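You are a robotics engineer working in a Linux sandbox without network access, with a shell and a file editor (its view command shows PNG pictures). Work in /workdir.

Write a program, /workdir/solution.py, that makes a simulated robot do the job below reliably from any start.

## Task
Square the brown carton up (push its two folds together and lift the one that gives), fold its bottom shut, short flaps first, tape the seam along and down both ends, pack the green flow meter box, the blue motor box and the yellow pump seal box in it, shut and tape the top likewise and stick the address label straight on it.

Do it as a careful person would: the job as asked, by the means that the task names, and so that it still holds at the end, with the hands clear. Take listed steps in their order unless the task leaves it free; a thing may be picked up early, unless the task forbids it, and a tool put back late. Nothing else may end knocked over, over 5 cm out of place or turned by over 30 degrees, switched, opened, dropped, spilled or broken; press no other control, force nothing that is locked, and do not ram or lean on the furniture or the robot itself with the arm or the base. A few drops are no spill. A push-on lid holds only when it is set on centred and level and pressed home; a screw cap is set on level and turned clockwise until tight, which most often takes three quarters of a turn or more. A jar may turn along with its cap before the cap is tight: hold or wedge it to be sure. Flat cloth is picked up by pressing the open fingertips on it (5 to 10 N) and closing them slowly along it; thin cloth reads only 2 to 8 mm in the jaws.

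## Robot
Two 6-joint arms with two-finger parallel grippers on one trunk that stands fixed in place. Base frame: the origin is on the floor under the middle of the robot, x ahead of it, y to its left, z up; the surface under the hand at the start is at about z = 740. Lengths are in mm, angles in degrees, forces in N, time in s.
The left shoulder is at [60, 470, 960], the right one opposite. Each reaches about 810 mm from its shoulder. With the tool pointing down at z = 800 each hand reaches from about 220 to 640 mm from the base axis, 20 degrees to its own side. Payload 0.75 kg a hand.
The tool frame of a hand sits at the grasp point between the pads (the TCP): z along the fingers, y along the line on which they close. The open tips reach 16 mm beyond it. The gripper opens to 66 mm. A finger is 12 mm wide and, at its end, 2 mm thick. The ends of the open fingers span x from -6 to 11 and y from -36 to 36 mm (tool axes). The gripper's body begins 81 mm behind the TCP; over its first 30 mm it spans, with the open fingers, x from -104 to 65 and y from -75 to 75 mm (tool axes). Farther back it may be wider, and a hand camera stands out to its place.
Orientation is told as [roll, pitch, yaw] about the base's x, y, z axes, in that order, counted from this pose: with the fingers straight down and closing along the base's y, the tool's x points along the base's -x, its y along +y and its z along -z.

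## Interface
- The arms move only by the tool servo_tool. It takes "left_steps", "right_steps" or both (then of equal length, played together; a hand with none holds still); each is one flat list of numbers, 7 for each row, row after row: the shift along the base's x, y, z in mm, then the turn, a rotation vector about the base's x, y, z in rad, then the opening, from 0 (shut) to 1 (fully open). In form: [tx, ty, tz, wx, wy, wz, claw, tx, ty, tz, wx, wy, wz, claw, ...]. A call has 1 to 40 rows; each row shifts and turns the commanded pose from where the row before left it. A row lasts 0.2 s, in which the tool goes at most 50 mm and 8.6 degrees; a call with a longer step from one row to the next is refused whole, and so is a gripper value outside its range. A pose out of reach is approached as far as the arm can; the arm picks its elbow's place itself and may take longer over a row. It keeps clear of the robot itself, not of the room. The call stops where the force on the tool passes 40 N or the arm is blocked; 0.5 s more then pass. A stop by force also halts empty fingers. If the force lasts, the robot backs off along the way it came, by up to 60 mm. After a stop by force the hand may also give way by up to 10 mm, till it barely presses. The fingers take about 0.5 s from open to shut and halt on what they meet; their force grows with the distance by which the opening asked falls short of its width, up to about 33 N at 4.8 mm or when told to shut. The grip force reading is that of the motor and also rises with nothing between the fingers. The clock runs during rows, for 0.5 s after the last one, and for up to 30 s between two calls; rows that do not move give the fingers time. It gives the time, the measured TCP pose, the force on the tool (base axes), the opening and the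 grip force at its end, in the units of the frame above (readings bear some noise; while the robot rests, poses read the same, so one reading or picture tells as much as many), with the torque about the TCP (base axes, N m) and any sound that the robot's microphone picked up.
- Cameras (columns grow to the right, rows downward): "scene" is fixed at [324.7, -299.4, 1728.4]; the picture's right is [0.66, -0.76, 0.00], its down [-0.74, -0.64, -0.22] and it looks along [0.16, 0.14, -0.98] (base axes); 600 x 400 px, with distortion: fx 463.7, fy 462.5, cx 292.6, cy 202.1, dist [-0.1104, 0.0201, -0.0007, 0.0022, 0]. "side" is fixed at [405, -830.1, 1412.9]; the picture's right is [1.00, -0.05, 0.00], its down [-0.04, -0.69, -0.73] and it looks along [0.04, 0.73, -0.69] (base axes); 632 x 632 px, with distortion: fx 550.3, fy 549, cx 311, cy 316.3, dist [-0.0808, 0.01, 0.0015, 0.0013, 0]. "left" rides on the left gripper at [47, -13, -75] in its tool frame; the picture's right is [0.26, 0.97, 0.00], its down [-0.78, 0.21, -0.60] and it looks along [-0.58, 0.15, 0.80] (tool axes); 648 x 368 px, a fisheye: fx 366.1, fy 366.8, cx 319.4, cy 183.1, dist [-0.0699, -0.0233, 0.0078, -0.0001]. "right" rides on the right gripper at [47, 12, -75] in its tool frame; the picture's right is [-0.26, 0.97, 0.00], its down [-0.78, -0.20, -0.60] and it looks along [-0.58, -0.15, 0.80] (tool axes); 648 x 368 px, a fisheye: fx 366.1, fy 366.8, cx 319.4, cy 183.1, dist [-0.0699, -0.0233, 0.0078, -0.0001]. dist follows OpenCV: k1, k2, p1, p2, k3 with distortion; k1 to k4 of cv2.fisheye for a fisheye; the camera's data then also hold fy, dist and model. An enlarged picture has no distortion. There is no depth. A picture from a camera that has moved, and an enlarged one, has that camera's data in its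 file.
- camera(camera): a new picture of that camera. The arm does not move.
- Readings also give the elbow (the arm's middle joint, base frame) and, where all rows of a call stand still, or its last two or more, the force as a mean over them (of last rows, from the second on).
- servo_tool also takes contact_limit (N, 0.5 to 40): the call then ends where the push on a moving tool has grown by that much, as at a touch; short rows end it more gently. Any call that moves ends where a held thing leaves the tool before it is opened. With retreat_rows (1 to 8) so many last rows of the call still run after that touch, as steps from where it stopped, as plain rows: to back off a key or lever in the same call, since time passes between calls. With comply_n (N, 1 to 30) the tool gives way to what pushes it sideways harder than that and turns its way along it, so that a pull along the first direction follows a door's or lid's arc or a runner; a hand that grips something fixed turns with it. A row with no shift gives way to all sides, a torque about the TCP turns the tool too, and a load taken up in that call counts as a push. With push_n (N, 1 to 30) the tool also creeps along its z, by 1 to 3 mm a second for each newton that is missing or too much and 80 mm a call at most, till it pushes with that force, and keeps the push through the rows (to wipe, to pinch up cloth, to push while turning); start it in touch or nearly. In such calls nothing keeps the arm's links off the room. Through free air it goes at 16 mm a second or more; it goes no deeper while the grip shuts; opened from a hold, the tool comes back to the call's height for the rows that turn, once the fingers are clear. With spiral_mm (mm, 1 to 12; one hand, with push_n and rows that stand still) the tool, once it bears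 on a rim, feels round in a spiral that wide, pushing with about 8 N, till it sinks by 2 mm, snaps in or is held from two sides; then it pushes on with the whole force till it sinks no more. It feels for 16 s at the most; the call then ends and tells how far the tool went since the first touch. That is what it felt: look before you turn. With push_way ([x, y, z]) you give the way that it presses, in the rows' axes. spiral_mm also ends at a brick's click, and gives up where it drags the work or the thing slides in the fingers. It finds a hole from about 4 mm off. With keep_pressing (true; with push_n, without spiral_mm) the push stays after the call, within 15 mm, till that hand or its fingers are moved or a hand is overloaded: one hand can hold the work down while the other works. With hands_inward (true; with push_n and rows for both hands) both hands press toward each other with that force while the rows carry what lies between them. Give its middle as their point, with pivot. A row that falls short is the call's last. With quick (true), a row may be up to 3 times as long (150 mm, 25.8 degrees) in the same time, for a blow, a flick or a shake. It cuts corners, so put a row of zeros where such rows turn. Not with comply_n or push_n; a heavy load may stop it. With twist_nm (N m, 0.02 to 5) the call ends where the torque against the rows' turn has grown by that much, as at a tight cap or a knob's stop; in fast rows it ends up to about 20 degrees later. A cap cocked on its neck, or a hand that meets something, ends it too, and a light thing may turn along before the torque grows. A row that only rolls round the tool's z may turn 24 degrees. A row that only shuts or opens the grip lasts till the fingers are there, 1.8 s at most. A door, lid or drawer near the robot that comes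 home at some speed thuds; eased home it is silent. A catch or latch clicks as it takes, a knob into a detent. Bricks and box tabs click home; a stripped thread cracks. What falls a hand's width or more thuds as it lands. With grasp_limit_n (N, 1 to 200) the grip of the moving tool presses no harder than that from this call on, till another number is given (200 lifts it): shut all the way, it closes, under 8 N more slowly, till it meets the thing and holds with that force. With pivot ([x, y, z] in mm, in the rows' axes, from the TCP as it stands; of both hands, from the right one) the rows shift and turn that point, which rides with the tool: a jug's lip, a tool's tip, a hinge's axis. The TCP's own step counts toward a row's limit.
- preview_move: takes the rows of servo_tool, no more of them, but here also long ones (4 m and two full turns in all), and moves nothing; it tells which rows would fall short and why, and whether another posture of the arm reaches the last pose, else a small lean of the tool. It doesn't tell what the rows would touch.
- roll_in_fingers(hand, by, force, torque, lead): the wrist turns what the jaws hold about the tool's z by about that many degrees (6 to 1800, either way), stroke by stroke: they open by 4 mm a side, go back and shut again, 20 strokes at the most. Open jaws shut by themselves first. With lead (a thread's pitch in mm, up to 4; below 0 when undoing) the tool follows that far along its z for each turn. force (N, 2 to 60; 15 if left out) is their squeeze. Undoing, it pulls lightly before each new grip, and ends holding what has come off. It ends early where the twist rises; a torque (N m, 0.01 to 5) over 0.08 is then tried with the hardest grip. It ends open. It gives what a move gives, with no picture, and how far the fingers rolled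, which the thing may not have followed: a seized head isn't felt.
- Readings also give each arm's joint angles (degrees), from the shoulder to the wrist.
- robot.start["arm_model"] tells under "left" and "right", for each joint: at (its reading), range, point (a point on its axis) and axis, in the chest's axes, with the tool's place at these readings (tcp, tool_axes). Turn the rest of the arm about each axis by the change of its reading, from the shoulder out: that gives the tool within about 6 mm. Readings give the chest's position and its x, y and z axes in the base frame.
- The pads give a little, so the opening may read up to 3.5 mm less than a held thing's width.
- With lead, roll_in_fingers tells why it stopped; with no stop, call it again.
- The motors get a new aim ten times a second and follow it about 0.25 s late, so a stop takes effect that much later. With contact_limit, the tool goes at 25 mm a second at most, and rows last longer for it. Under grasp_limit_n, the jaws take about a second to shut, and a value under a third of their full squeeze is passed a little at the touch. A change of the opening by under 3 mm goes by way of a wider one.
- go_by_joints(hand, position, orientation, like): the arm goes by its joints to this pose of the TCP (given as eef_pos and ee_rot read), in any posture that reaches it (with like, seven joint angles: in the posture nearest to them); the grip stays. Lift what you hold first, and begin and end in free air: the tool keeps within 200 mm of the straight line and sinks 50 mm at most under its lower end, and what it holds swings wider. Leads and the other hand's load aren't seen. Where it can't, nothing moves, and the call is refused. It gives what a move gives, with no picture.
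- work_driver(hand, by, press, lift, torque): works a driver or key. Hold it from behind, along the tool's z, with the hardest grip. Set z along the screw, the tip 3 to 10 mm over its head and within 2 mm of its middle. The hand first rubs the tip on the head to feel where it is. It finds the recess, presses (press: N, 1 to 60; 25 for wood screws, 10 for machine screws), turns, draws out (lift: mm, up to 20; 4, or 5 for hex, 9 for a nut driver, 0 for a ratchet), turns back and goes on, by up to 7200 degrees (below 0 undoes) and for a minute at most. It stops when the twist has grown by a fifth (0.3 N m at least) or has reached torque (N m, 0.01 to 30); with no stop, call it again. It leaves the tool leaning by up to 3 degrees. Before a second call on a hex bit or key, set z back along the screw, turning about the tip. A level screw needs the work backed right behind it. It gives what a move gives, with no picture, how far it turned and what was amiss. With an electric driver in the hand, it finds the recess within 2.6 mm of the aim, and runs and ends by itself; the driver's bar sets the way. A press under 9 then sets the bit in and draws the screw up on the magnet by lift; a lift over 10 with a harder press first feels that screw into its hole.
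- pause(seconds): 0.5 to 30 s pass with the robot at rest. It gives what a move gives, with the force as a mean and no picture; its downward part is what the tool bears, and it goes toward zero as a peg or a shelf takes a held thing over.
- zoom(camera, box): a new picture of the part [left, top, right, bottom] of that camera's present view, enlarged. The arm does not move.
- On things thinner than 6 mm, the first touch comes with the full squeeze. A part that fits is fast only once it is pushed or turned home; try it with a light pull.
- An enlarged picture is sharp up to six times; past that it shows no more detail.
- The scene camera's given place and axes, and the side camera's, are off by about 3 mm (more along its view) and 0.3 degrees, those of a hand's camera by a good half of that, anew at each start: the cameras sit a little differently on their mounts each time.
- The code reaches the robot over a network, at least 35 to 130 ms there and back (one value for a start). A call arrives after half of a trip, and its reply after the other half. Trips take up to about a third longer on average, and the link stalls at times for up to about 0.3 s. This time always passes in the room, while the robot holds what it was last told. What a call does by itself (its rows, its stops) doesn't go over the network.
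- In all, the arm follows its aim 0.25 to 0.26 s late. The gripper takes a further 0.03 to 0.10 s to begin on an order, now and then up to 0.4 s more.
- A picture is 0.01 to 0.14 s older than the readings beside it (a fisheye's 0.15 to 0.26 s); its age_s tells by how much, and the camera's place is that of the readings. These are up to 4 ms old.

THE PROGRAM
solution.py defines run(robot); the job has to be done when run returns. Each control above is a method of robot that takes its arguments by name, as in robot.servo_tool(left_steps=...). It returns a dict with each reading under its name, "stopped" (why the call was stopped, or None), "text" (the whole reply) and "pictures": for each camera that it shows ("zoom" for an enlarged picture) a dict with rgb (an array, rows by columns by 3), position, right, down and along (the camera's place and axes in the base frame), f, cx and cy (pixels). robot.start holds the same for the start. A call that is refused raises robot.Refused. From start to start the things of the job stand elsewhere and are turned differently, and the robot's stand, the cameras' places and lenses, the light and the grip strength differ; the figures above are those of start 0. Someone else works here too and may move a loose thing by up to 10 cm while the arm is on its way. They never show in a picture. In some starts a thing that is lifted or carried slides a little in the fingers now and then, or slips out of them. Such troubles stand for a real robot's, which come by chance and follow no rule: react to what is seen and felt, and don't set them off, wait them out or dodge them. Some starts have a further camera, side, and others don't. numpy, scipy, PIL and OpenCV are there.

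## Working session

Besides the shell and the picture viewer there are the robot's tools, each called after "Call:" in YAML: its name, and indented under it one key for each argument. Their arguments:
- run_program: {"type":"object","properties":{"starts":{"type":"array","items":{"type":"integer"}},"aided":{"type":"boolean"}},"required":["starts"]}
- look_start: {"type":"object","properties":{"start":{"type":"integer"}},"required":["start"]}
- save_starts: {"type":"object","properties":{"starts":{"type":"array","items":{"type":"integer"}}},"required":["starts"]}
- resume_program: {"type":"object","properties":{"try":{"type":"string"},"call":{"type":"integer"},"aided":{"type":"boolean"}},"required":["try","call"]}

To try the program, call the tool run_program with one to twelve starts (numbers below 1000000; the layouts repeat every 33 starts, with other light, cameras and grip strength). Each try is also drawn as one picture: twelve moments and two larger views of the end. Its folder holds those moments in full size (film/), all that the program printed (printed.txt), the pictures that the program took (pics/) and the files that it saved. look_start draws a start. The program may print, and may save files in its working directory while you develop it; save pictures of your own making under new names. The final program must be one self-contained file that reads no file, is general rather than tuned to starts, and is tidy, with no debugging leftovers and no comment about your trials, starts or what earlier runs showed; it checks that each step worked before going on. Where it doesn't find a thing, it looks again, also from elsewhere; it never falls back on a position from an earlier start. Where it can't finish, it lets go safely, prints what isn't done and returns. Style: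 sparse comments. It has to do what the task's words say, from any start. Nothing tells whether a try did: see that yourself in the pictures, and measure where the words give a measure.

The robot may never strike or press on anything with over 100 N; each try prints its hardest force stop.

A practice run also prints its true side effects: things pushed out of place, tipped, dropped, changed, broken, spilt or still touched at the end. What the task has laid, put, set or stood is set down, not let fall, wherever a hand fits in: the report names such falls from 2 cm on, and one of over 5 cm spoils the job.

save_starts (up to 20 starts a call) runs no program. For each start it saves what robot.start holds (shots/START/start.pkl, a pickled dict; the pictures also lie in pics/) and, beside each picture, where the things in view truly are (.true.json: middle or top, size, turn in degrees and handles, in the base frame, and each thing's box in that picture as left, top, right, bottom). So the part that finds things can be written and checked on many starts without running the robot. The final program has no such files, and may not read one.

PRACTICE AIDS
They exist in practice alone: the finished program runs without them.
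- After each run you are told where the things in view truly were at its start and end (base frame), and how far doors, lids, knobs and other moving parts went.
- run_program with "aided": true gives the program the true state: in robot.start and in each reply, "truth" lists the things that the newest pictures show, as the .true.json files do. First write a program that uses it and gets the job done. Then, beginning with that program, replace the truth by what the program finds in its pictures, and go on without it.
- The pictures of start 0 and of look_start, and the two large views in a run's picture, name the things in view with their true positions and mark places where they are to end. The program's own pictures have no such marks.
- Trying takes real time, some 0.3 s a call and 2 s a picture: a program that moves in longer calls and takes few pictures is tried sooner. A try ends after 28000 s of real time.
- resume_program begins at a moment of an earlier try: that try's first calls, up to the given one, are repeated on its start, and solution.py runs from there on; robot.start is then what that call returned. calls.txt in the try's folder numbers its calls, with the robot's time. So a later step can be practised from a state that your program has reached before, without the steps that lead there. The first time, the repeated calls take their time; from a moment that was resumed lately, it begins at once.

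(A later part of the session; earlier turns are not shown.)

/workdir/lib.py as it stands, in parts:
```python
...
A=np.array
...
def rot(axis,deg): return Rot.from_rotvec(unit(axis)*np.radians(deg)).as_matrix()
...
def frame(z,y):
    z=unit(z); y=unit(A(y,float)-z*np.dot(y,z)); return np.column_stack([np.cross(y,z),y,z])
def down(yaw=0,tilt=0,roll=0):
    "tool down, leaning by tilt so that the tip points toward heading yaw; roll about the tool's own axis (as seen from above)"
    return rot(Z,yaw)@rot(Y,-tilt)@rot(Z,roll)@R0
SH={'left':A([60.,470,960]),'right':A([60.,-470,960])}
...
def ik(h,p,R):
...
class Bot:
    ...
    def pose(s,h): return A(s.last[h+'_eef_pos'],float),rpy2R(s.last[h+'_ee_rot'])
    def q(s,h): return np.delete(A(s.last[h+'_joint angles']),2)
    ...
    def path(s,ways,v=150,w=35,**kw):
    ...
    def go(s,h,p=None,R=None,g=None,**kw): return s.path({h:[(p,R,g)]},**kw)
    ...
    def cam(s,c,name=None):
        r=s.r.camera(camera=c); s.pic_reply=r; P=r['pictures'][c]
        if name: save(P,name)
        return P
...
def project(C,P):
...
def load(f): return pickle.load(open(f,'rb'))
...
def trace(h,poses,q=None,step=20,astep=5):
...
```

```bash
cd /workdir; cat exp_pop.py; echo -------; cat exp_overbend.py; echo -------; cat runs/033*/solution.py; echo ------; cat runs/036*/solution.py; echo -----; cat exp_long.py; echo -----; cat exp_gun.py
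```

```text
import sys; sys.path.insert(0,'/workdir')
from lib import *
def run(robot):
    b=Bot(robot); b.cam('side')
    def tcp(tip,R): return A(tip,float)-16*R[:,2]
    def geo():
        T=truth(b.last if 'truth' in b.last else b.pic_reply); c=A(T['C']['centre']); c[2]=740; yaw=T['C']['yaw']
        return c,rot(Z,yaw)@X,yaw,T['left wall']['now']
    c,u,yaw,th=geo()
    RL=down(yaw,17); RR=down(yaw+180,26)
    pl=tcp(c-125*u,RL); pr=tcp(c+285*u,RR)
    b.path({'left':[(pl+[0,0,65],RL,0),(pl+[0,0,20],)],'right':[(pr+[0,0,65],RR,0),(pr+[0,0,20],)]})
    for h in SH: b.by(h,[0,0,-40],contact_limit=5,v=25)
    L=b.cmd['left'][0]+[0,0,-4]; R=b.cmd['right'][0]+[0,0,-3]
    b.path({'left':[(L+u*25,)],'right':[(R-u*28,)]},v=30)
    for sl,sr,up in ((30,40,15),(34,50,30),(36,60,45),(38,70,60),(38,78,70)):
        b.path({'left':[(L+u*sl,)],'right':[(R-u*sr+[0,0,up],)]},v=30); b.show('right'); 
        if geo()[3]>4: break
    tshow(b.last)
    def arc(th,sq): a=np.radians(th); return R-u*(20+160*(1-np.cos(a))+sq)+Z*160*np.sin(a)
    for th in (40,55):
        b.path({'left':[(L+u*26,down(yaw,17+th*.3))],'right':[(arc(th,10),)]},v=60); tshow(b.last)
    b.path({'right':[(arc(40,0),),(arc(20,-10),),(arc(10,-30),)]},v=60); tshow(b.last)
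    b.mark('a')
    c,u,yaw,th=geo()
    def RH(t): return rot(Z,yaw+90)@rot(X,t)@R0
    def hook(th,t,below,sq):
        a=np.radians(th); R=RH(t); return c+u*(105+160*np.cos(a)-sq)+Z*(4+160*np.sin(a)-below)-16*R[:,2]+33*R[:,1],R
    b.by('right',u*10+Z*70)
    p,R=hook(th,20,0,-25); b.path({'right':[(p+Z*40,R,1),(p-Z*15,)],'left':[(L+u*26,down(yaw,42)),(None,)]})
    for th,t,below,sq in ((th,20,15,12),(40,10,15,10),(60,0,15,10),(75,-12,15,8),(85,-15,28,6)):
        b.go('right',*hook(th,t,below,sq),v=50); b.show('right',th); tshow(b.last)
    b.cam('side','a01')
    b.mark('a')
    b.by('left',[0,40,60]); b.by('left',[0,80,100]); tshow(b.last)
    for th in (100,115,130):
        b.go('right',*hook(th,-15,30,6),v=40); b.show('right'); tshow(b.last)
    b.cam('side','a02')
    b.mark('b')
    for th,below in ((115,22),(100,15),(90,8),(80,8),(70,8)):
        b.go('right',*hook(th,-10,below,0),v=40); tshow(b.last)
    b.by('right',[0,0,60]); tshow(b.last)
    b.cam('side','a03')
    b.mark('c')
-------
import sys; sys.path.insert(0,'/workdir')
from lib import *
def run(robot):
    b=Bot(robot); b.cam('side')
    def geo():
        T=truth(b.last if 'truth' in b.last else b.pic_reply); c=A(T['C']['centre']); c[2]=740; yaw=T['C']['yaw']
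        return c,rot(Z,yaw)@X,yaw,T['left wall']['now']
    b.last=b.r.pause(seconds=.5)
    c,u,yaw,th=geo(); c=c-u*8
    def RH(t): return rot(Z,yaw+90)@rot(X,t)@R0
    def hook(th,t,below,sq):
        a=np.radians(th); R=RH(t); return c+u*(105+160*np.cos(a)-sq)+Z*(4+160*np.sin(a)-below)-16*R[:,2]+33*R[:,1],R
    b.by('right',u*10+Z*70)
    p,R=hook(th,16,0,-33); b.path({'right':[(p+Z*40,R,1),(p-Z*15,)],'left':[(None,down(yaw,42)),(None,)]})
    for th,t,below,sq in ((th,16,12,6),(40,16,12,6),(60,16,14,6),(75,16,20,6),(85,16,26,6)):
        b.go('right',*hook(th,t,below,sq),v=50); b.show('right',th); tshow(b.last)
    b.cam('side','a01')
    b.mark('a')
    b.by('left',[0,40,60]); b.by('left',[0,80,100]); tshow(b.last)
    for th in (100,115,130):
        b.go('right',*hook(th,16,28,6),v=40); b.show('right'); tshow(b.last)
    b.cam('side','a02')
    b.mark('b')
    for th,below in ((115,24),(100,20),(90,14),(80,10),(70,10)):
        b.go('right',*hook(th,15,below,0),v=40); tshow(b.last)
    b.by('right',[0,0,60]); tshow(b.last)
    b.cam('side','a03')
    b.mark('c')
-------
import sys; sys.path.insert(0,'/workdir')
from ex import *
def run(robot):
    b=Bot(robot); h='right'; b.cam('scene'); b.last=b.r.pause(seconds=.5)
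    T=tr(b); c=A(T['C']['centre']); c[2]=740; yaw=T['C']['yaw']; u=rot(Z,yaw)@X; c=c+u*3
    def RH(t): return rot(Z,yaw+90)@rot(X,t)@R0
    def hook(th,t,below,sq):
        a=np.radians(th); R=RH(t); return c+u*(105+160*np.cos(a)-sq)+Z*(4+160*np.sin(a)-below)-16*R[:,2]+33*R[:,1],R
    for th in (138,144,149):
        b.go(h,*hook(th,16,26,6),v=40); b.show(h); tshow(b.last)
    b.cam('side','a02')
    for th,below in ((130,24),(115,24),(100,20),(90,14),(80,10)):
        b.go(h,*hook(th,15,below,0),v=80)
    b.by(h,[0,0,60]); tshow(b.last)
    b.mark('square')
    T=tr(b); yaw=T['C']['yaw']; n=rot(Z,yaw+90)@X; w=A(T['back wall']['centre'])
    R=frame(n,-Z); hinge=w-n*50.5
    b.go(h,b.cmd[h][0]*[1,1,0]+Z*1040,g=.7)
    b.path({h:[([230,-230,1020],frame(n-Z*.8,-Z)),(hinge-n*125+Z*3,R)],'left':[([300,150,1050],down(-30,20)),(None,)]})
    b.go(h,hinge-n*45+Z*3,v=80); b.go(h,g=0.); b.show(h,'grip'); tshow(b.last)
    W=A([385,-115,740.]); psi=-30; Q=rot(Z,psi); pf=W+Q@A([0,-81.75,131+50.5+45]); Rf=Q@R0
    b.path({h:[(b.cmd[h][0]+Z*110,),(pf+[-10,-20,90],rot(Z,-30)@frame(-Z,-n)),(pf+Z*30,Rf)]},v=110); b.show(h,'hang',True)
    b.by(h,[0,0,-70],v=25,contact_limit=4); b.show(h,'down'); b.go(h,g=.5); b.by(h,[0,0,80],v=80); b.cam('scene','a3'); b.last=b.r.pause(seconds=.5); bshow(b,'stand')
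    b.mark('stand')
------
import sys; sys.path.insert(0,'/workdir')
from ex import *
def run(robot):
    b=Bot(robot); b.cam('scene'); b.last=b.r.pause(seconds=.5)
    def pic(n): b.zoom_at('side',[400,-120,930],230,n)
    def errs(): print('       e',*[(b.pose(h)[0]-b.cmd[h][0]).round() for h in SH])
    c,u=A([402,-124,871.]),rot(Z,-29)@X
    for i,t in enumerate((25,30)):
        if i: b.path(seq(*[shortway(c,u,x) for x in (90,115,140,150)]),v=100)
        b.last=b.r.pause(seconds=t); bshow(b,'held%d'%t)
        b.path(seq(shortway(c,u,115),shortway(c,u,90,35)),v=100); bshow(b,'rest'); b.last=b.r.pause(seconds=3); bshow(b,'rest+3')
    b.path(seq(shortway(c,u,90,125,r=30)))
    b.mark('short')
    c,u,v=box(b)
    b.path(seq(longway(c,u,0,50,60),longway(c,u,0,22)))
    for th in (0,20,40,60,80,92):
        ok=b.path(seq(longway(c,u,th)),v=70); bshow(b,th); errs()
        if not ok: break
    pic('b')
    b.mark('long')
-----
import sys; sys.path.insert(0,'/workdir')
from ex import *
def run(robot):
    b=Bot(robot); b.cam('scene'); b.last=b.r.pause(seconds=.5)
    def pic(n): b.zoom_at('side',[400,-120,930],230,n)
    def errs(): print('       e',*[(b.pose(h)[0]-b.cmd[h][0]).round() for h in SH])
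    c,u,v=box(b)
    def go(tag,L=None,R=None,**k):
        b.path({h:[w] for h,w in (('left',L),('right',R)) if w},**k); bshow(b,tag); errs()
    p,R,g=edge(c,u,0,0,0,40)
    b.path({'left':[(p+v*60+Z*20,down(-88,60),0),(p,R)],'right':[holdshort(c,u,110),holdshort(c,u,40)]})
    go('hold',edge(c,u,0,0,0,15),holdshort(c,u,-6),v=60)
    for x in ((0,0,1),(8,2.5,4),(18,2.5,4),(30,2,4),(42,2,4)): go(x[0],edge(c,u,*x),v=60)
    b.path({'left':[edge(c,u,22,0,0,5),edge(c,u,15,0,0,22,back=10),face(c,u,15,gap=35,up=30),face(c,u,17,gap=15)]},v=100); bshow(b,'rest')
    for x in ((17,1,1),(28,2,4),(40,2,5),(52,1.5,5)): go(x[0],face(c,u,*x),v=60)
    pic('a')
    go('out',None,holdshort(c,u,110,-35))
    b.path({'left':[face(c,u,*x) for x in ((65,1,5),(80,.5,5),(90,0,10))]},v=60); bshow(b,90); errs()
    b.mark('one')
    c,u,v=box(b); k=dict(h='right',du=25); c0=c
    b.path({'right':[face(c,u,0,gap=35,up=60,**k),face(c,u,0,gap=18,**k)]})
    L=b.cmd['left'][0]
    for x in ((0,1.5,0),(12,4.5,3),(25,4.5,4),(40,3,4),(52,1.5,5),(70,1,5),(90,0,8)): go(x[0],(L-v*3*x[1],),face(c,u,*x,**k),v=60)
    pic('c')
    b.last=b.r.pause(seconds=3)
    b.path({'left':[face(c,u,65,du=-25),face(c,u,45,gap=25)],'right':[face(c,u,65,**k),face(c,u,45,gap=25,**k)]},v=80); bshow(b,'rest')
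    b.mark('two')
-----
import sys; sys.path.insert(0,'/workdir')
from ex import *
def run(robot):
    b=Bot(robot); b.cam('scene'); b.last=b.r.pause(seconds=.5); h='right'
    def pic(n): b.zoom_at('scene',[420,-140,930],200,n)
    def errs(): print('       e',*[(b.pose(h)[0]-b.cmd[h][0]).round() for h in SH])
    c,u,v=box(b)
    g=A([399,-616,769.]); G=rot(Z,10); p,R=g+G@PT,G@RT
    b.path({'left':[both(c,u,-45,0,90)],h:[(b.cmd[h][0]+[-20,-90,40],)]})
    b.path({h:jway(h,b.q(h),ik(h,p+Z*130,R)[0],20)},v=200,w=42); b.go(h,p+Z*40,R,1.); b.show(h,q=True)
    b.go(h,p,v=60); b.go(h,g=0.); b.last=b.r.pause(seconds=.5); b.show(h)
    b.go(h,p+Z*30,v=40); b.go(h,p+Z*200,v=100)
    qa=A([-12,-12,118,0,14,5.]); qb=A([-12,-12,118,0,-14,5.]); q1=ik(h,A([500,-330,1130.]),gunG(152,13)@RT)[1]
    b.path({h:jway(h,b.q(h),qa,8)},v=150,w=42); b.show(h,q=True)
    b.goj(h,*fk(h,qb)[:2],qb); b.show(h,q=True)
    b.path({h:jway(h,qb,q1,8)},v=150,w=42); b.show(h,q=True)
    b.path({'left':[both(c,u,-45,0,45),both(c,u,-45,4,20,.75),both(c,u,-45,7,0,.58),both(c,u,-45,10,0,.58)]},v=60); bshow(b,'held'); errs()
    c,u,v=box(b)
    b.path({h:[roller(c,u,165,40,13),roller(c,u,155,-40,13)]}); print(rollnow(b,c,u))
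    b.cam('scene','a'); print(gun_pose(b.pic_reply),b.pose(h))
    b.cam('side','b')
    b.mark('ready')
```

```bash
cd /workdir; for r in 035 044 046 048 049 051; do echo "---- $r"; cat runs/$r*/solution.py; done; cat dry.py; cat tab.py; cat sh.py
```

```text
---- 035
import sys; sys.path.insert(0,'/workdir')
from ex import *
def run(robot):
    b=Bot(robot); b.cam('scene'); b.last=b.r.pause(seconds=.5)
    def pic(n): b.zoom_at('side',[400,-120,930],230,n)
    def errs(): print('       e',*[(b.pose(h)[0]-b.cmd[h][0]).round() for h in SH])
    c,u,v=box(b); bshow(b,'start')
    b.go('right',b.cmd['right'][0]+[40,-60,10],g=0.)
    b.path(seq(shortway(c,u,0,30,45),shortway(c,u,0,22)))
    for th in (0,30,60,90,115,130,140):
        b.path(seq(shortway(c,u,th)),v=70); bshow(b,th); errs()
        if th in(140,): pic('a%03d'%th)
    b.mark('held')
    for t in (0,8):
        if t: b.path(seq(*[shortway(c,u,x) for x in (90,115,140)]),v=100); b.last=b.r.pause(seconds=t); bshow(b,'held%d'%t)
        b.path(seq(shortway(c,u,115),shortway(c,u,90,35)),v=100); bshow(b,'rest'); b.last=b.r.pause(seconds=3); bshow(b,'rest+3')
    b.path(seq(shortway(c,u,90,125,r=30)))
    b.mark('short')
    c,u,v=box(b)
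    b.path(seq(longway(c,u,0,50,60),longway(c,u,0,22)))
    for th in (0,20,40,60,80,95):
        ok=b.path(seq(longway(c,u,th)),v=70); bshow(b,th); errs()
        if not ok: break
    pic('b')
    b.mark('long')
---- 044
import sys; sys.path.insert(0,'/workdir')
from ex import *
def run(robot):
    b=Bot(robot); b.cam('scene'); b.last=b.r.pause(seconds=.5); h='right'
    def pic(n): b.zoom_at('scene',[440,-160,930],170,n); b.zoom_at('side',[440,-160,930],170,'s'+n)
    c,u,v=box(b); o=A([16,5,8.])
    def go(x,z,l,**k):
        b.go(h,*roller(c,u,x-o[0],z-o[2]+10*(z<-5),l,side=0),**k); bshow(b,(x,z,l)); r=rollnow(b,c,u); r[:3]+=o
        print('      ',r,A(b.last['right_force']).round(),b.last['text'][b.last['text'].lower().find('sound'):][:100] if 'sound' in b.last['text'].lower() else '')
    go(130,-45,13,v=40); go(100,-45,13,v=30); pic('a')
    go(100,-20,13,v=30); go(98,0,15,v=30); go(95,8,20,v=30); pic('b')
    go(75,8,25,v=30); go(40,8,30,v=30); pic('c')
    b.mark('top')
---- 046
import sys; sys.path.insert(0,'/workdir')
from ex import *
def run(robot):
    b=Bot(robot); b.cam('scene'); b.last=b.r.pause(seconds=.5); h='right'
    def pic(n): b.zoom_at('scene',[420,-140,930],170,n); b.zoom_at('side',[420,-140,930],170,'s'+n)
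    c,u,v=box(b); o=A([16,5,8.])
    def go(x,z,l,**k):
        b.go(h,*roller(c,u,x-o[0],z-o[2]+10*(z<-5),l,side=0),**k); bshow(b,(x,z,l)); r=rollnow(b,c,u); r[:3]+=o
        print('      ',r,A(b.last['right_force']).round(),b.last['text'][b.last['text'].lower().find('sound'):][:100] if 'sound' in b.last['text'].lower() else '')
    p=both(c,u,-45,0,30)[0]
    b.path({'left':[(p,),(p+v*190-u*20+Z*10,)]}); bshow(b,'left off')
    go(0,8,30,v=30); go(-50,8,30,v=30); pic('a')
    b.mark('mid')
---- 048
import sys; sys.path.insert(0,'/workdir')
from ex import *
def run(robot):
    b=Bot(robot); b.cam('scene'); b.last=b.r.pause(seconds=.5); h='right'
    def pic(n): b.zoom_at('side',[310,-80,910],130,n)
    c,u,v=box(b)
    def go(x,z,l,**k):
        b.go(h,*roller(c,u,x,z,l),**k); c1,u1,_=box(b)
        print((x,z,l),'read',rollnow(b,c,u),'true',rolltrue(b,c1,u1),'w%.0f'%b.last['right_width'],(c1-c).round(),heard(b))
    go(-95,0,38,v=40)
    b.path({'left':[both(c,u,40,0,50,0,40),both(c,u,40,0,10,0,40),both(c,u,40,8,0,0,40)]},v=80)
    for x in (-120,-135,-145,-155): go(x,0,42,v=30)
    pic('a')
    for x,z in ((-150,-12),(-138,-25),(-130,-40),(-130,-55)): go(x,z,48,v=30)
    pic('b')
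    b.mark('down')
    go(-130,-55,38,v=30); pic('c'); go(-130,-55,28,v=30); pic('d'); go(-135,-55,15,v=30); pic('e')
    go(-170,-55,15,v=30); pic('f'); go(-200,0,25,v=50); pic('g')
    b.mark('cut')
---- 049
import sys; sys.path.insert(0,'/workdir')
from ex import *
def run(robot):
    b=Bot(robot); b.cam('scene'); b.last=b.r.pause(seconds=.5); h='right'
    def pic(n): b.zoom_at('side',[310,-80,910],130,n)
    c,u,v=box(b)
    def go(x,z,l,**k):
        b.go(h,*roller(c,u,x,z,l,side=6),**k); c1,u1,_=box(b)
        print((x,z,l),'read',rollnow(b,c,u),'true',rolltrue(b,c1,u1),'w%.0f'%b.last['right_width'],(c1-c).round(),heard(b))
    for x,z in ((-135,0),(-112,-2),(-108,-20),(-108,-40)): go(x,z,52,v=30)
    pic('a')
    b.mark('down')
    go(-108,-38,40,v=30); go(-108,-36,30,v=30); pic('b'); go(-112,-36,18,v=30); pic('c')
    go(-170,-36,18,v=30); pic('d'); go(-200,0,25,v=50); pic('e')
    b.mark('cut')
---- 051
import sys; sys.path.insert(0,'/workdir')
from ex import *
def run(robot):
    b=Bot(robot); b.cam('scene'); b.last=b.r.pause(seconds=.5); h='right'
    def pic(n): b.zoom_at('side',[290,-80,910],160,n)
    c,u,v=box(b)
    def go(x,z,l,**k):
        b.go(h,*roller(c,u,x,z,l,side=6),**k); c1,u1,_=box(b)
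        print((x,z,l),'true',rolltrue(b,c1,u1),'w%.0f'%b.last['right_width'],(c1-c).round(),heard(b)); return 'snap' in heard(b)
    for x in range(-150,-290,-12):
        if go(x,-40,45,v=40): break
    pic('a')
    go(x,60,30); pic('b')
    b.mark('cut')
"dry.py t cx cy cz yaw : kinematic dry run of solution.py from the mark saved at time t"
import sys,glob,os,runpy
from lib import *
import lib,ex
f=[f for f in glob.glob('/workdir/st/*.pkl') if abs(float(os.path.basename(f).split('_')[0])-float(sys.argv[1]))<.11]
f=max(f,key=os.path.getmtime); st=pickle.load(open(f,'rb')); k=[float(x) for x in os.path.basename(f)[:-4].split('_')]
c=A([float(x) for x in sys.argv[2:5]]); u=rot(Z,float(sys.argv[5]))@X
ex.box=lambda b:(c,u,np.cross(Z,u)); ex.bshow=lambda b,t:None; Bot.show=lambda *a,**k:None; lib.save=lambda *a:None
Bot.mark=lambda s,n='':print('mark',n,'t %.0f'%s.r.r.t,s.q('left').round(),s.q('right').round())
class Fake:
    Refused=RuntimeError
    def __init__(s):
        s.t=k[0]; s.p=dict(st[0]); s.q={h:ik(h,*s.p[h])[0] for h in SH}
        for h in SH:
            if h in st[3].get('q',{}): s.q[h]=st[3]['q'][h]
        s.start=s.read(); s.start['left_eef_pos']=k[1:4]; s.start['right_eef_pos']=k[4:7]
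    def read(s):
        r={'t':s.t,'text':'','stopped':None,'pictures':{**st[2],'zoom':st[2]['scene']}}
        for h in SH: r.update({h+'_eef_pos':s.p[h][0],h+'_ee_rot':R2rpy(s.p[h][1]),h+'_joint angles':np.insert(s.q[h],2,0),h+'_width':30,h+'_force':[0,0,0]})
        return r
    def servo_tool(s,**kw):
        for h in SH:
            rows=A(kw.get(h+'_steps',[])).reshape(-1,7)
            for r in rows:
                n=(s.p[h][0]+r[:3],Rot.from_rotvec(r[3:6]).as_matrix()@s.p[h][1]); s.q[h]=trace(h,[s.p[h],n],s.q[h])[-1]; s.p[h]=n
        s.t+=.6+.2*max(len(kw.get(h+'_steps',[])) for h in SH)/7
        return s.read()
    def go_by_joints(s,hand,position,orientation,like):
        s.p[hand]=(A(position),rpy2R(orientation)); s.q[hand]=np.delete(like,2); s.t+=3; return s.read()
    def __getattr__(s,k): return lambda **kw:s.read()
runpy.run_path('/workdir/solution.py')['run'](Fake()); print('dry ok')
import json,glob,pickle,numpy as np
names={}
for s in range(33):
    T={}
    for f in glob.glob(f'shots/{s}/pics/*.true.json'):
        for t in json.load(open(f))['things']:
            T[t['name']]=t; names[t['name']]=t
    d=pickle.load(open(f'shots/{s}/start.pkl','rb'))
    def g(n):
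        t=T.get(n)
        if not t: return '-'
        return '%d %d y%d'%(*t['centre'][:2],t['yaw'])
    print(s,'|C',g('brown carton'),'|G',g('green flow meter box'),'|B',g('blue motor box'),'|Y',g('yellow pump seal box'),'|F',g('label feeder'),'|T',g('red tape gun'),T['blue motor box']['foot_top_z'][0] if 'blue motor box' in T else '', list(d['pictures']).count('side'))
for n in names:
    if 'flap' not in n and 'wall' not in n: print(names[n])
print(list(names))
#!/usr/bin/env python3
"sh.py [run] pattern [cols] [w]: contact sheet of a run's saved pictures -> v/s.png"
import sys,glob,os
from lib import sheet
a=sys.argv[1:]
runs=sorted(glob.glob('/workdir/runs/*'))
run=runs[-1]
if a[0].isdigit(): run=[r for r in runs if os.path.basename(r).startswith(a[0].zfill(3))][0]; a=a[1:]
fs=[f for p in a[0].split(',') for f in sorted(glob.glob(run+'/'+p+'.png'))]
cols=int(a[1]) if len(a)>1 else 3; w=int(a[2]) if len(a)>2 else 500
sheet(fs,'/workdir/v/s.png',cols,w,w); print(run,len(fs))
```

View /workdir/start0/pics/000_scene.png

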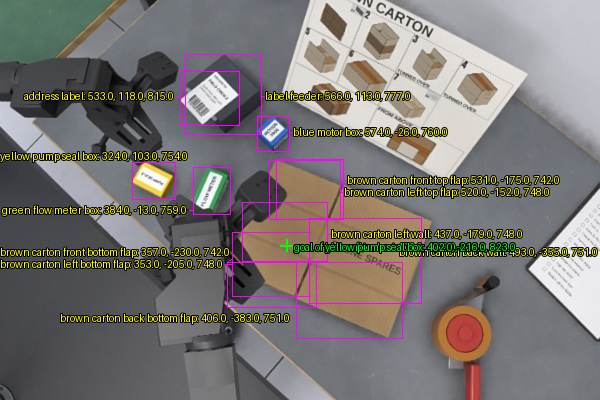

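```bash
cd /workdir; ./py tab.py | cut -c1-420
```

```text
0 |C 444 -203 y-72 |G 384 -13 y19 |B 574 -26 y-4 |Y 324 103 y104 |F 566 113 y-97 |T - 740.0 1
1 |C 402 -171 y-79 |G 396 104 y21 |B 530 -28 y134 |Y 386 12 y-7 |F 585 96 y-104 |T 415 -589 y13 740.0 1
2 |C 437 -243 y-11 |G 439 201 y-140 |B 463 -39 y143 |Y 316 -53 y-109 |F 599 123 y-72 |T - 740.0 1
3 |C 455 -151 y-90 |G 321 191 y165 |B 414 177 y81 |Y 555 5 y-178 |F 551 160 y-90 |T - 740.0 1
4 |C 456 -287 y-15 |G 508 71 y48 |B 325 -64 y-100 |Y 478 -76 y104 |F - |T - 740.0 1
5 |C 380 -180 y-90 |G 337 102 y-162 |B 365 189 y-115 |Y 535 -29 y-147 |F 501 110 y-90 |T 399 -616 y10 740.0 1
6 |C 480 -130 y-90 |G 340 173 y74 |B 580 19 y104 |Y 415 55 y104 |F 601 160 y-90 |T - 740.0 1
7 |C 436 -91 y-94 |G 415 381 y-19 |B 327 108 y116 |Y 454 123 y158 |F 591 279 y-70 |T - 740.0 1
8 |C - |G 316 23 y63 |B 381 128 y26 |Y 478 30 y-9 |F 529 159 y-105 |T - 740.0 1
9 |C 480 -195 y-57 |G 349 56 y-45 |B 308 -64 y152 |Y 331 191 y12 |F 567 113 y-66 |T - 740.0 1
10 |C 490 -147 y-118 |G 374 102 y-159 |B 404 195 y21 |Y 513 39 y66 |F 576 174 y-105 |T - 740.0 1
11 |C 390 -139 y-92 |G 351 129 y-3 |B 428 18 y27 |Y 437 229 y64 |F 591 165 y-115 |T - 740.0 1
12 |C 420 -49 y-69 |G 399 323 y-173 |B 318 185 y26 |Y 613 98 y-163 |F 625 235 y-73 |T - 740.0 1
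13 |C 440 -105 y-63 |G 478 271 y38 |B 335 105 y118 |Y 474 127 y-67 |F - |T - 740.0 1
14 |C 412 -243 y-103 |G 513 12 y-108 |B 300 191 y94 |Y 389 -31 y-178 |F 636 -32 y-94 |T - 740.0 1
15 |C 363 -131 y-57 |G 354 85 y124 |B 422 251 y169 |Y 480 46 y-27 |F - |T - 740.0 1
16 |C 501 -217 y-101 |G 382 229 y31 |B 415 3 y-127 |Y 579 0 y169 |F - |T 464 -561 y12 740.0 1
17 |C - |G 545 35 y-25 |B 398 41 y-32 |Y 352 162 y123 |F 521 188 y-124 |T - 740.0 1
18 |C 415 -244 y-11 |G 300 142 y100 |B 345 -1 y77 |Y 574 -47 y-103 |F 506 143 y-112 |T - 740.0 1
19 |C 383 -273 y-79 |G 441 19 y75 |B 298 -30 y-116 |Y 539 -86 y55 |F 571 48 y-88 |T 464 -634 y4 740.0 1
20 |C 442 -60 y-100 |G 382 138 y157 |B 358 354 y-173 |Y 541 172 y107 |F - |T - 740.0 1
21 |C 430 -253 y-91 |G 434 37 y101 |B 407 -85 y-107 |Y 347 156 y25 |F 551 60 y-90 |T 449 -666 y10 740.0 1
22 |C 418 -206 y-100 |G 411 22 y73 |B 305 -1 y-160 |Y 542 -51 y175 |F 575 97 y-76 |T - 740.0 1
23 |C 393 -111 y-83 |G 318 151 y-5 |B 423 85 y-162 |Y 320 236 y99 |F 556 123 y-110 |T - 740.0 1
24 |C 380 -180 y-90 |G 257 166 y-153 |B 294 71 y-159 |Y 395 -20 y-178 |F 501 110 y-90 |T - 740.0 1
25 |C 376 -157 y-77 |G 379 141 y-65 |B 563 34 y-119 |Y 354 21 y100 |F 565 180 y-74 |T - 740.0 1
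26 |C 430 -230 y-90 |G 353 140 y-15 |B 436 23 y88 |Y 551 -66 y142 |F 551 60 y-90 |T - 740.0 1
27 |C 480 -80 y-90 |G 431 215 y76 |B 554 81 y123 |Y 335 253 y-42 |F 601 210 y-90 |T - 740.0 1
28 |C 424 -253 y-86 |G 329 229 y-111 |B 482 251 y46 |Y 381 -27 y68 |F 621 82 y-70 |T - 740.0 1
29 |C - |G 426 156 y1 |B 285 38 y-84 |Y 425 -5 y64 |F 551 110 y-90 |T 449 -616 y10 740.0 1
30 |C 355 -148 y-71 |G 335 170 y-22 |B 521 -41 y164 |Y 401 66 y147 |F 607 128 y-50 |T - 740.0 1
31 |C 445 -141 y-84 |G 311 266 y-154 |B 448 182 y10 |Y 467 49 y-78 |F - |T - 740.0 1
32 |C 493 -133 y-94 |G 468 182 y-173 |B 317 164 y177 |Y 475 89 y172 |F 601 160 y-90 |T - 740.0 1
{'name': 'brown carton', 'centre': [493.0, -133.0, 742.0], 'size': [210.0, 101.0, 4.0], 'yaw': -94.0, 'tilt': 0, 'foot_top_z': [740.0, 743.0]}
{'name': 'green flow meter box', 'centre': [468.0, 182.0, 759.0], 'size': [95.0, 48.0, 38.0], 'yaw': -173.0, 'tilt': 0, 'foot_top_z': [740.0, 778.0], 'box': [293, 94, 358, 196]}
{'name': 'brown carton inside', 'top': [448.0, -130.0, 823.0], 'size': [198.0, 148.0], 'yaw': -94.0}
{'name': 'blue motor box', 'centre': [317.0, 164.0, 760.0], 'size': [50.0, 50.0, 40.0], 'yaw': 177.0, 'tilt': 0, 'foot_top_z': [740.0, 780.0], 'box': [313, -37, 397, 39]}
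{'name': 'yellow pump seal box', 'centre': [475.0, 89.0, 754.0], 'size': [75.0, 52.0, 28.0], 'yaw': 172.0, 'tilt': 0, 'foot_top_z': [740.0, 768.0], 'box': [196, 85, 269, 175]}
{'name': 'address label', 'centre': [568.0, 160.0, 815.0], 'size': [76.0, 100.0, 0.0], 'yaw': -90.0, 'tilt': 0, 'foot_top_z': [814.0, 816.0], 'box': [236, 209, 328, 285]}
{'name': 'label feeder', 'centre': [601.0, 160.0, 777.0], 'size': [120.0, 118.0, 75.0], 'yaw': -90.0, 'tilt': 0, 'foot_top_z': [740.0, 815.0], 'box': [215, 186, 339, 304]}
{'name': 'red tape gun', 'centre': [449.0, -616.0, 769.0], 'size': [307.0, 125.0, 58.0], 'yaw': 10.0, 'tilt': 0, 'foot_top_z': [740.0, 798.0], 'handles': [[360.0, -649.0, 769.0]], 'box': [-44, 71, -17, 114]}
{'name': 'torn diaphragm', 'centre': [420.0, 810.0, 748.0], 'size': [50.0, 50.0, 17.0], 'yaw': -90.0, 'tilt': 0, 'foot_top_z': [740.0, 757.0], 'box': [454, 68, 496, 112]}
{'name': 'carton leaflet', 'centre': [829.0, -260.0, 873.0], 'size': [420.0, 193.0, 265.0], 'yaw': -90.0, 'tilt': 0, 'foot_top_z': [740.0, 1005.0], 'box': [16, 214, 225, 422]}
['brown carton', 'green flow meter box', 'brown carton inside', 'blue motor box', 'yellow pump seal box', 'address label', 'label feeder', 'brown carton left bottom flap', 'brown carton front bottom flap', 'brown carton left wall', 'brown carton left top flap', 'brown carton back bottom flap', 'brown carton front top flap', 'brown carton back wall', 'brown carton right bottom flap', 'brown carton right wall', 'brown 
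```

```bash
cd /workdir
cat > t1.py <<'E'
from lib import *
def fl(h,c,u,phi,tilt,flip,zg=-35,lift=0):
    v=np.cross(Z,u); s=1 if h=='left' else -1
    Q=rot(v,phi); R=frame(-s*v,u*flip); R=Q@R
    ax=Q@u; R=rot(ax,s*tilt*np.cos(np.radians(phi)))@R
    return c+Z*(zg+lift)+s*v*83.5-16*R[:,2],R
for c,psi in (((391,-131),-29),((390,-70),-29),((390,-100),-15)):
  c=A([*c,871.]); u=rot(Z,psi)@X
  for h in SH:
    for tilt in (25,):
      for flip in (1,-1):
        for d in (1,-1):
            P=[fl(h,c,u,d*p,tilt,flip,lift=70*np.sin(np.radians(p))) for p in range(0,181,15)]
            S=ik(h,*P[0])
            t=trace(h,P,S[0]) if S else None
            print(c[:2],psi,h,tilt,flip,d,'z %.2f xz %.2f'%(P[0][1][2,2],P[0][1][2,0]),None if t is None else (t.min(0).round(),t.max(0).round()))
E
./py t1.py
```

```text
[ 391. -131.] -29 left 25 1 1 z -0.42 xz -0.91 None
[ 391. -131.] -29 left 25 1 -1 z -0.42 xz -0.91 None
[ 391. -131.] -29 left 25 -1 1 z -0.42 xz 0.91 None
[ 391. -131.] -29 left 25 -1 -1 z -0.42 xz 0.91 None
[ 391. -131.] -29 right 25 1 1 z -0.42 xz 0.91 (array([ 15.,  15., 144., 118.,  55.,   8.]), array([ 36.,  25., 155., 167.,  87., 188.]))
[ 391. -131.] -29 right 25 1 -1 z -0.42 xz 0.91 (array([  15.,   15.,  144.,  118.,   55., -172.]), array([ 36.,  25., 155., 167.,  87.,   8.]))
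[ 391. -131.] -29 right 25 -1 1 z -0.42 xz -0.91 (array([  15.,   15.,  144.,  118.,   55., -172.]), array([ 36.,  25., 155., 167.,  87.,   8.]))
[ 391. -131.] -29 right 25 -1 -1 z -0.42 xz -0.91 (array([  15.,   15.,  144.,  118.,   55., -352.]), array([  36.,   25.,  155.,  167.,   87., -172.]))
[390. -70.] -29 left 25 1 1 z -0.42 xz -0.91 (array([  30.,   49.,   30.,   67.,   68., -114.]), array([32., 72., 78., 93., 97., 66.]))
[390. -70.] -29 left 25 1 -1 z -0.42 xz -0.91 (array([  30.,   49.,   30.,   67.,   68., -294.]), array([  32.,   72.,   78.,   93.,   97., -114.]))
[390. -70.] -29 left 25 -1 1 z -0.42 xz 0.91 (array([30., 49., 30., 67., 68., 66.]), array([ 32.,  72.,  78.,  93.,  97., 246.]))
[390. -70.] -29 left 25 -1 -1 z -0.42 xz 0.91 (array([  30.,   49.,   30.,   67.,   68., -114.]), array([32., 72., 78., 93., 97., 66.]))
[390. -70.] -29 right 25 1 1 z -0.42 xz 0.91 (array([ 28.,  18., 140., 130.,  50.,   8.]), array([ 49.,  26., 148., 180.,  82., 188.]))
[390. -70.] -29 right 25 1 -1 z -0.42 xz 0.91 (array([  28.,   18.,  140.,  130.,   50., -172.]), array([ 49.,  26., 148., 180.,  82.,   8.]))
[390. -70.] -29 right 25 -1 1 z -0.42 xz -0.91 (array([  28.,   18.,  140.,  130.,   50., -172.]), array([ 49.,  26., 148., 180.,  82.,   8.]))
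[390. -70.] -29 right 25 -1 -1 z -0.42 xz -0.91 (array([  28.,   18.,  140.,  130.,   50., -352.]), array([  49.,   26.,  148.,  180.,   82., -172.]))
[ 390. -100.] -15 left 25 1 1 z -0.42 xz -0.91 (array([  34.,   41.,   64.,   77.,   52., -121.]), array([ 38.,  56.,  94., 110.,  80.,  59.]))
[ 390. -100.] -15 left 25 1 -1 z -0.42 xz -0.91 (array([  34.,   41.,   64.,   77.,   52., -301.]), array([  38.,   56.,   94.,  110.,   80., -121.]))
[ 390. -100.] -15 left 25 -1 1 z -0.42 xz 0.91 (array([34., 41., 64., 77., 52., 59.]), array([ 38.,  56.,  94., 110.,  80., 239.]))
[ 390. -100.] -15 left 25 -1 -1 z -0.42 xz 0.91 (array([  34.,   41.,   64.,   77.,   52., -121.]), array([ 38.,  56.,  94., 110.,  80.,  59.]))
[ 390. -100.] -15 right 25 1 1 z -0.42 xz 0.91 (array([ 14.,  18., 129., 100.,  54.,  19.]), array([ 26.,  28., 145., 141.,  83., 199.]))
[ 390. -100.] -15 right 25 1 -1 z -0.42 xz 0.91 (array([  14.,   18.,  129.,  100.,   54., -161.]), array([ 26.,  28., 145., 141.,  83.,  19.]))
[ 390. -100.] -15 right 25 -1 1 z -0.42 xz -0.91 (array([  14.,   18.,  129.,  100.,   54., -161.]), array([ 26.,  28., 145., 141.,  83.,  19.]))
[ 390. -100.] -15 right 25 -1 -1 z -0.42 xz -0.91 (array([  14.,   18.,  129.,  100.,   54., -341.]), array([  26.,   28.,  145.,  141.,   83., -161.]))
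```

```bash
cd /workdir; cat > solution.py <<'E'
import sys; sys.path.insert(0,'/workdir')
from ex import *
def run(robot):
    b=Bot(robot); out=[]; print('real',time.time()%10000)
    home={'left':([250,300,1050],down(-20,10)),'right':([250,-330,1050],down(20,10))}
    b.path({h:[home[h]] for h in SH})
    P={'left':[((380,-40,900),-60,25,0),((380,-40,900),-60,25,60),((380,-40,900),-60,25,-60),((380,-40,900),-60,25,150),((400,0,900),-80,45,0),((400,30,900),-90,80,0),((380,200,900),-30,0,0),((380,200,900),-30,0,-70),((500,100,880),-30,30,0),((380,-40,900),-60,25,0)],
       'right':[((400,-150,900),45,0,0),((400,-150,900),45,0,60),((400,-150,900),45,0,-60),((400,-150,900),45,0,-130),((400,-200,900),60,40,0),((400,-200,900),80,70,0),((350,-20,900),60,15,0),((400,-450,900),10,10,0),((500,-150,880),30,20,0),((400,-150,900),45,0,0)]}
    for h in SH:
        for i,(p,a,t,r) in enumerate(P[h]):
            try: b.go(h,p,down(a,t,r),v=200,w=42)
            except RuntimeError as e: print(e); continue
            b.last=b.r.pause(seconds=.5)
            C=b.cam(h,f'{h}{i}'); out.append((h,i,b.pose(h),b.q(h),b.cmd[h],{k:v for k,v in C.items() if k!='rgb'},b.pic_reply['truth']))
        b.go(h,*home[h])
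    pickle.dump(out,open('cal.pkl','wb')); print('real',time.time()%10000)
E
```

```text
(no output)
```

Call:
run_program:
  starts: [1,6]
  aided: true

```text
start 1: the program ran to its end; ended at 76 s after 60 calls; force stops 0; side effects: none; picture: runs/052_start1/film.png
truly, at the start (base frame, mm): brown carton middle [402.0, -171.0, 742.0], turned -79.0 degrees; green flow meter box middle [396.0, 104.0, 759.0], turned 21.0 degrees; brown carton inside top [358.0, -180.0, 823.0], turned -79.0 degrees; blue motor box middle [530.0, -28.0, 760.0], turned 134.0 degrees; yellow pump seal box middle [386.0, 12.0, 754.0], turned -7.0 degrees; address label middle [553.0, 104.0, 815.0], turned -104.0 degrees; brown carton back bottom flap middle [343.0, -346.0, 751.0], turned to 0.0 degrees (shut 90.0, open 0.0); brown carton back wall middle [432.0, -328.0, 751.0], turned to 178.0 degrees (shut 90.0, open 0.0); brown carton front bottom flap middle [312.0, -189.0, 742.0], turned to 0.0 degrees (shut 90.0, open 0.0); brown carton left bottom flap middle [311.0, -163.0, 748.0], turned to 0.0 degrees (shut 90.0, open 0.0); brown carton left wall middle [397.0, -147.0, 748.0], turned to 2.0 degrees (shut 90.0, open 0.0); brown carton back top flap middle [522.0, -311.0, 751.0], turned to 0.0 degrees (shut 90.0, open 0.0); brown carton front top flap middle [491.0, -154.0, 742.0], turned to 0.0 degrees (shut 90.0, open 0.0); brown carton left top flap middle [483.0, -130.0, 748.0], turned to 0.0 degrees (shut 90.0, open 0.0); label feeder middle [585.0, 96.0, 777.0], turned -104.0 degrees; red tape gun middle [415.0, -589.0, 769.0], turned 13.0 degrees
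truly, at the end (base frame, mm): brown carton middle [402.0, -171.0, 742.0], turned -79.0 degrees; green flow meter box middle [396.0, 104.0, 759.0], turned 21.0 degrees; brown carton inside top [358.0, -180.0, 823.0], turned -79.0 degrees; blue motor box middle [530.0, -28.0, 760.0], turned 134.0 degrees; yellow pump seal box middle [386.0, 12.0, 754.0], turned -7.0 degrees; address label middle [553.0, 104.0, 815.0], turned -104.0 degrees; brown carton back bottom flap middle [343.0, -346.0, 751.0], turned to 0.0 degrees (shut 90.0, open 0.0); brown carton front bottom flap middle [312.0, -189.0, 742.0], turned to 0.0 degrees (shut 90.0, open 0.0); brown carton left bottom flap middle [311.0, -163.0, 748.0], turned to 0.0 degrees (shut 90.0, open 0.0); brown carton back wall middle [432.0, -328.0, 751.0], turned to 178.0 degrees (shut 90.0, open 0.0); brown carton left wall middle [397.0, -147.0, 748.0], turned to 2.0 degrees (shut 90.0, open 0.0); brown carton back top flap middle [522.0, -311.0, 751.0], turned to 0.0 degrees (shut 90.0, open 0.0); red tape gun middle [415.0, -589.0, 769.0], turned 13.0 degrees; brown carton front top flap middle [491.0, -154.0, 742.0], turned to 0.0 degrees (shut 90.0, open 0.0); brown carton left top flap middle [483.0, -130.0, 748.0], turned to 0.0 degrees (shut 90.0, open 0.0)
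truly, parts that move: brown carton back bottom flap turns from 90 (shut) to 0 (open) degrees: 0 at the start, 0 to 0 on the way, 0 at the end; brown carton back wall turns from 90 (shut) to 0 (open) degrees: 178 at the start, 178 to 178 on the way, 178 at the end; brown carton front bottom flap turns from 90 (shut) to 0 (open) degrees: 0 at the start, 0 to 0 on the way, 0 at the end; brown carton left bottom flap turns from 90 (shut) to 0 (open) degrees: 0 at the start, 0 to 0 on the way, 0 at the end; brown carton left wall turns from 90 (shut) to 0 (open) degrees: 2 at the start, 2 to 2 on the way, 2 at the end; brown carton back top flap turns from 90 (shut) to 0 (open) degrees: 0 at the start, 0 to 0 on the way, 0 at the end; brown carton front top flap turns from 90 (shut) to 0 (open) degrees: 0 at the start, 0 to 0 on the way, 0 at the end; brown carton left top flap turns from 90 (shut) to 0 (open) degrees: 0 at the start, 0 to 0 on the way, 0 at the end
real 6093.237216234207
unreachable left [array([380., -40., 900.])] (array([  58.,   37.,   69.,    1.,   49., -213.]), array([ 58.,  37.,  69.,   1.,  49., -63.]))
real 6183.404177188873

start 6: the program ran to its end; ended at 74 s after 60 calls; force stops 0; side effects: none; picture: runs/052_start6/film.png
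truly, at the start (base frame, mm): brown carton middle [480.0, -130.0, 742.0], turned -90.0 degrees; green flow meter box middle [340.0, 173.0, 759.0], turned 74.0 degrees; brown carton inside top [435.0, -130.0, 823.0], turned -90.0 degrees; blue motor box middle [580.0, 19.0, 760.0], turned 104.0 degrees; yellow pump seal box middle [415.0, 55.0, 754.0], turned 104.0 degrees; address label middle [568.0, 160.0, 815.0], turned -90.0 degrees; brown carton back bottom flap middle [389.0, -290.0, 751.0], turned to 0.0 degrees (shut 90.0, open 0.0); brown carton right bottom flap middle [393.0, -315.0, 745.0], turned to -0.0 degrees (shut 90.0, open 0.0); brown carton front bottom flap middle [389.0, -130.0, 742.0], turned to 0.0 degrees (shut 90.0, open 0.0); brown carton left bottom flap middle [393.0, -105.0, 748.0], turned to 0.0 degrees (shut 90.0, open 0.0); brown carton back wall middle [480.0, -290.0, 751.0], turned to 178.0 degrees (shut 90.0, open 0.0); brown carton right wall middle [480.0, -315.0, 745.0], turned to 2.0 degrees (shut 90.0, open 0.0); brown carton left wall middle [480.0, -105.0, 748.0], turned to 2.0 degrees (shut 90.0, open 0.0); brown carton back top flap middle [571.0, -290.0, 751.0], turned to 0.0 degrees (shut 90.0, open 0.0); label feeder middle [601.0, 160.0, 777.0], turned -90.0 degrees; brown carton right top flap middle [568.0, -315.0, 745.0], turned to -0.0 degrees (shut 90.0, open 0.0)
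truly, at the end (base frame, mm): brown carton middle [480.0, -130.0, 742.0], turned -90.0 degrees; green flow meter box middle [340.0, 173.0, 759.0], turned 74.0 degrees; brown carton inside top [435.0, -130.0, 823.0], turned -90.0 degrees; blue motor box middle [580.0, 19.0, 760.0], turned 104.0 degrees; yellow pump seal box middle [415.0, 55.0, 754.0], turned 104.0 degrees; address label middle [568.0, 160.0, 815.0], turned -90.0 degrees; brown carton back bottom flap middle [389.0, -290.0, 751.0], turned to 0.0 degrees (shut 90.0, open 0.0); brown carton right bottom flap middle [393.0, -315.0, 745.0], turned to -0.0 degrees (shut 90.0, open 0.0); brown carton back wall middle [480.0, -290.0, 751.0], turned to 178.0 degrees (shut 90.0, open 0.0); brown carton right wall middle [480.0, -315.0, 745.0], turned to 2.0 degrees (shut 90.0, open 0.0); brown carton front bottom flap middle [389.0, -130.0, 742.0], turned to 0.0 degrees (shut 90.0, open 0.0); brown carton left bottom flap middle [393.0, -105.0, 748.0], turned to 0.0 degrees (shut 90.0, open 0.0); brown carton back top flap middle [571.0, -290.0, 751.0], turned to 0.0 degrees (shut 90.0, open 0.0); brown carton left wall middle [480.0, -105.0, 748.0], turned to 2.0 degrees (shut 90.0, open 0.0); brown carton right top flap middle [568.0, -315.0, 745.0], turned to -0.0 degrees (shut 90.0, open 0.0)
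truly, parts that move: brown carton back bottom flap turns from 90 (shut) to 0 (open) degrees: 0 at the start, 0 to 0 on the way, 0 at the end; brown carton right bottom flap turns from 90 (shut) to 0 (open) degrees: -0 at the start, -0 to -0 on the way, -0 at the end; brown carton front bottom flap turns from 90 (shut) to 0 (open) degrees: 0 at the start, 0 to 0 on the way, 0 at the end; brown carton left bottom flap turns from 90 (shut) to 0 (open) degrees: 0 at the start, 0 to 0 on the way, 0 at the end; brown carton back wall turns from 90 (shut) to 0 (open) degrees: 178 at the start, 178 to 178 on the way, 178 at the end; brown carton right wall turns from 90 (shut) to 0 (open) degrees: 2 at the start, 2 to 2 on the way, 2 at the end; brown carton left wall turns from 90 (shut) to 0 (open) degrees: 2 at the start, 2 to 2 on the way, 2 at the end; brown carton back top flap turns from 90 (shut) to 0 (open) degrees: 0 at the start, 0 to 0 on the way, 0 at the end
real 6093.774127006531
unreachable left [array([380., -40., 900.])] (array([  58.,   37.,   69.,    1.,   49., -213.]), array([ 58.,  37.,  69.,   1.,  49., -63.]))
real 6179.764213562012
```

```bash
cd /workdir; cat > t2.py <<'E'
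from lib import *
from scipy.optimize import least_squares
import itertools,sys
S8=A(list(itertools.product((-.5,.5),repeat=3)))
def corners(t): return A(t['centre'])+(S8*t['size'])@rot(Z,t['yaw']).T
def moved(C,x,p):
    Q=Rot.from_rotvec(np.radians(x[3:])).as_matrix(); D=dict(C)
    D['position']=p+Q@(A(C['position'])-p)+x[:3]
    for k in('right','down','along'): D[k]=Q@A(C[k])
    return D
for run in ('052_start1','052_start6'):
  print(run)
  for h,i,(p,R),q,cmd,C,T in load(f'runs/{run}/cal.pkl'):
    T=[t for t in T if 'box' in t and 'size' in t and t.get('tilt',0)<3 and 'leaflet' not in t['name'] and 'gun' not in t['name'] and 'inside' not in t['name']]
    T=[t for t in T if -40<t['box'][0] and t['box'][2]<690 and -40<t['box'][1] and t['box'][3]<410]
    def res(x):
        D=moved(C,x,p); o=[]
        for t in T:
            u=project(D,corners(t)); o+=list(np.r_[u.min(0),u.max(0)]-t['box'])
        return A(o)
    if len(T)<2: print(h,i,'few'); continue
    r=least_squares(res,np.zeros(6),loss='soft_l1')
    print(h[0],i,len(T),'rms %.1f'%np.sqrt(np.mean(r.fun**2)),'base',r.x.round(1),'tool',(R.T@r.x[:3]).round(1),(R.T@r.x[3:]).round(1),'q',q.round())
E
./py t2.py
```

```text
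052_start1
left 0 few
left 1 few
left 2 few
left 4 few
left 5 few
left 6 few
left 7 few
left 8 few
left 9 few
right 0 few
right 1 few
right 2 few
right 3 few
right 4 few
right 5 few
right 6 few
right 7 few
right 8 few
right 9 few
052_start6
left 0 few
left 1 few
left 2 few
left 4 few
left 5 few
left 6 few
left 7 few
left 8 few
left 9 few
right 0 few
right 1 few
right 2 few
right 3 few
right 4 few
right 5 few
right 6 few
right 7 few
right 8 few
right 9 few
```

```bash
cd /workdir; cat > t3.py <<'E'
from lib import *
d=load('runs/052_start1/cal.pkl')
print(d[0][-1][:2]); print(d[0][-2])
E
./py t3.py; ls runs/052_start1 runs/052_start1/pics | head -60; python3 sh.py 52 'left*,right*' 5 380
```

```text
[{'name': 'brown carton', 'centre': [402.0, -171.0, 742.0], 'size': [210.0, 101.0, 4.0], 'yaw': -79.0, 'tilt': 0, 'foot_top_z': [740.0, 743.0]}, {'name': 'green flow meter box', 'centre': [396.0, 104.0, 759.0], 'size': [95.0, 48.0, 38.0], 'yaw': 21.0, 'tilt': 0, 'foot_top_z': [740.0, 778.0]}]
{'position': array([330. ,  26. , 948.8]), 'right': array([ 0.72,  0.69, -0.13]), 'down': array([ 0.43, -0.29,  0.86]), 'along': array([ 0.55, -0.67, -0.5 ]), 'f': 366.1, 'cx': 319.4, 'cy': 183.1, 'fy': 366.8, 'dist': array([-0.07, -0.02,  0.01, -0.  ]), 'model': 'fisheye', 'age_s': 0.207}
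runs/052_start1:
cal.pkl
calls.txt
film
film.png
left0.pkl
left0.png
left1.pkl
left1.png
left2.pkl
left2.png
left4.pkl
left4.png
left5.pkl
left5.png
left6.pkl
left6.png
left7.pkl
left7.png
left8.pkl
left8.png
left9.pkl
left9.png
log.pkl
pics
printed.txt
right0.pkl
right0.png
right1.pkl
right1.png
right2.pkl
right2.png
right3.pkl
right3.png
right4.pkl
right4.png
right5.pkl
right5.png
right6.pkl
right6.png
right7.pkl
right7.png
right8.pkl
right8.png
right9.pkl
right9.png
solution.py

runs/052_start1/pics:
000_left.json
000_left.png
000_right.json
000_right.png
000_scene.json
000_scene.png
000_side.json
000_side.png
005_left.json
005_left.png
008_left.json
/workdir/runs/052_start1 19
```

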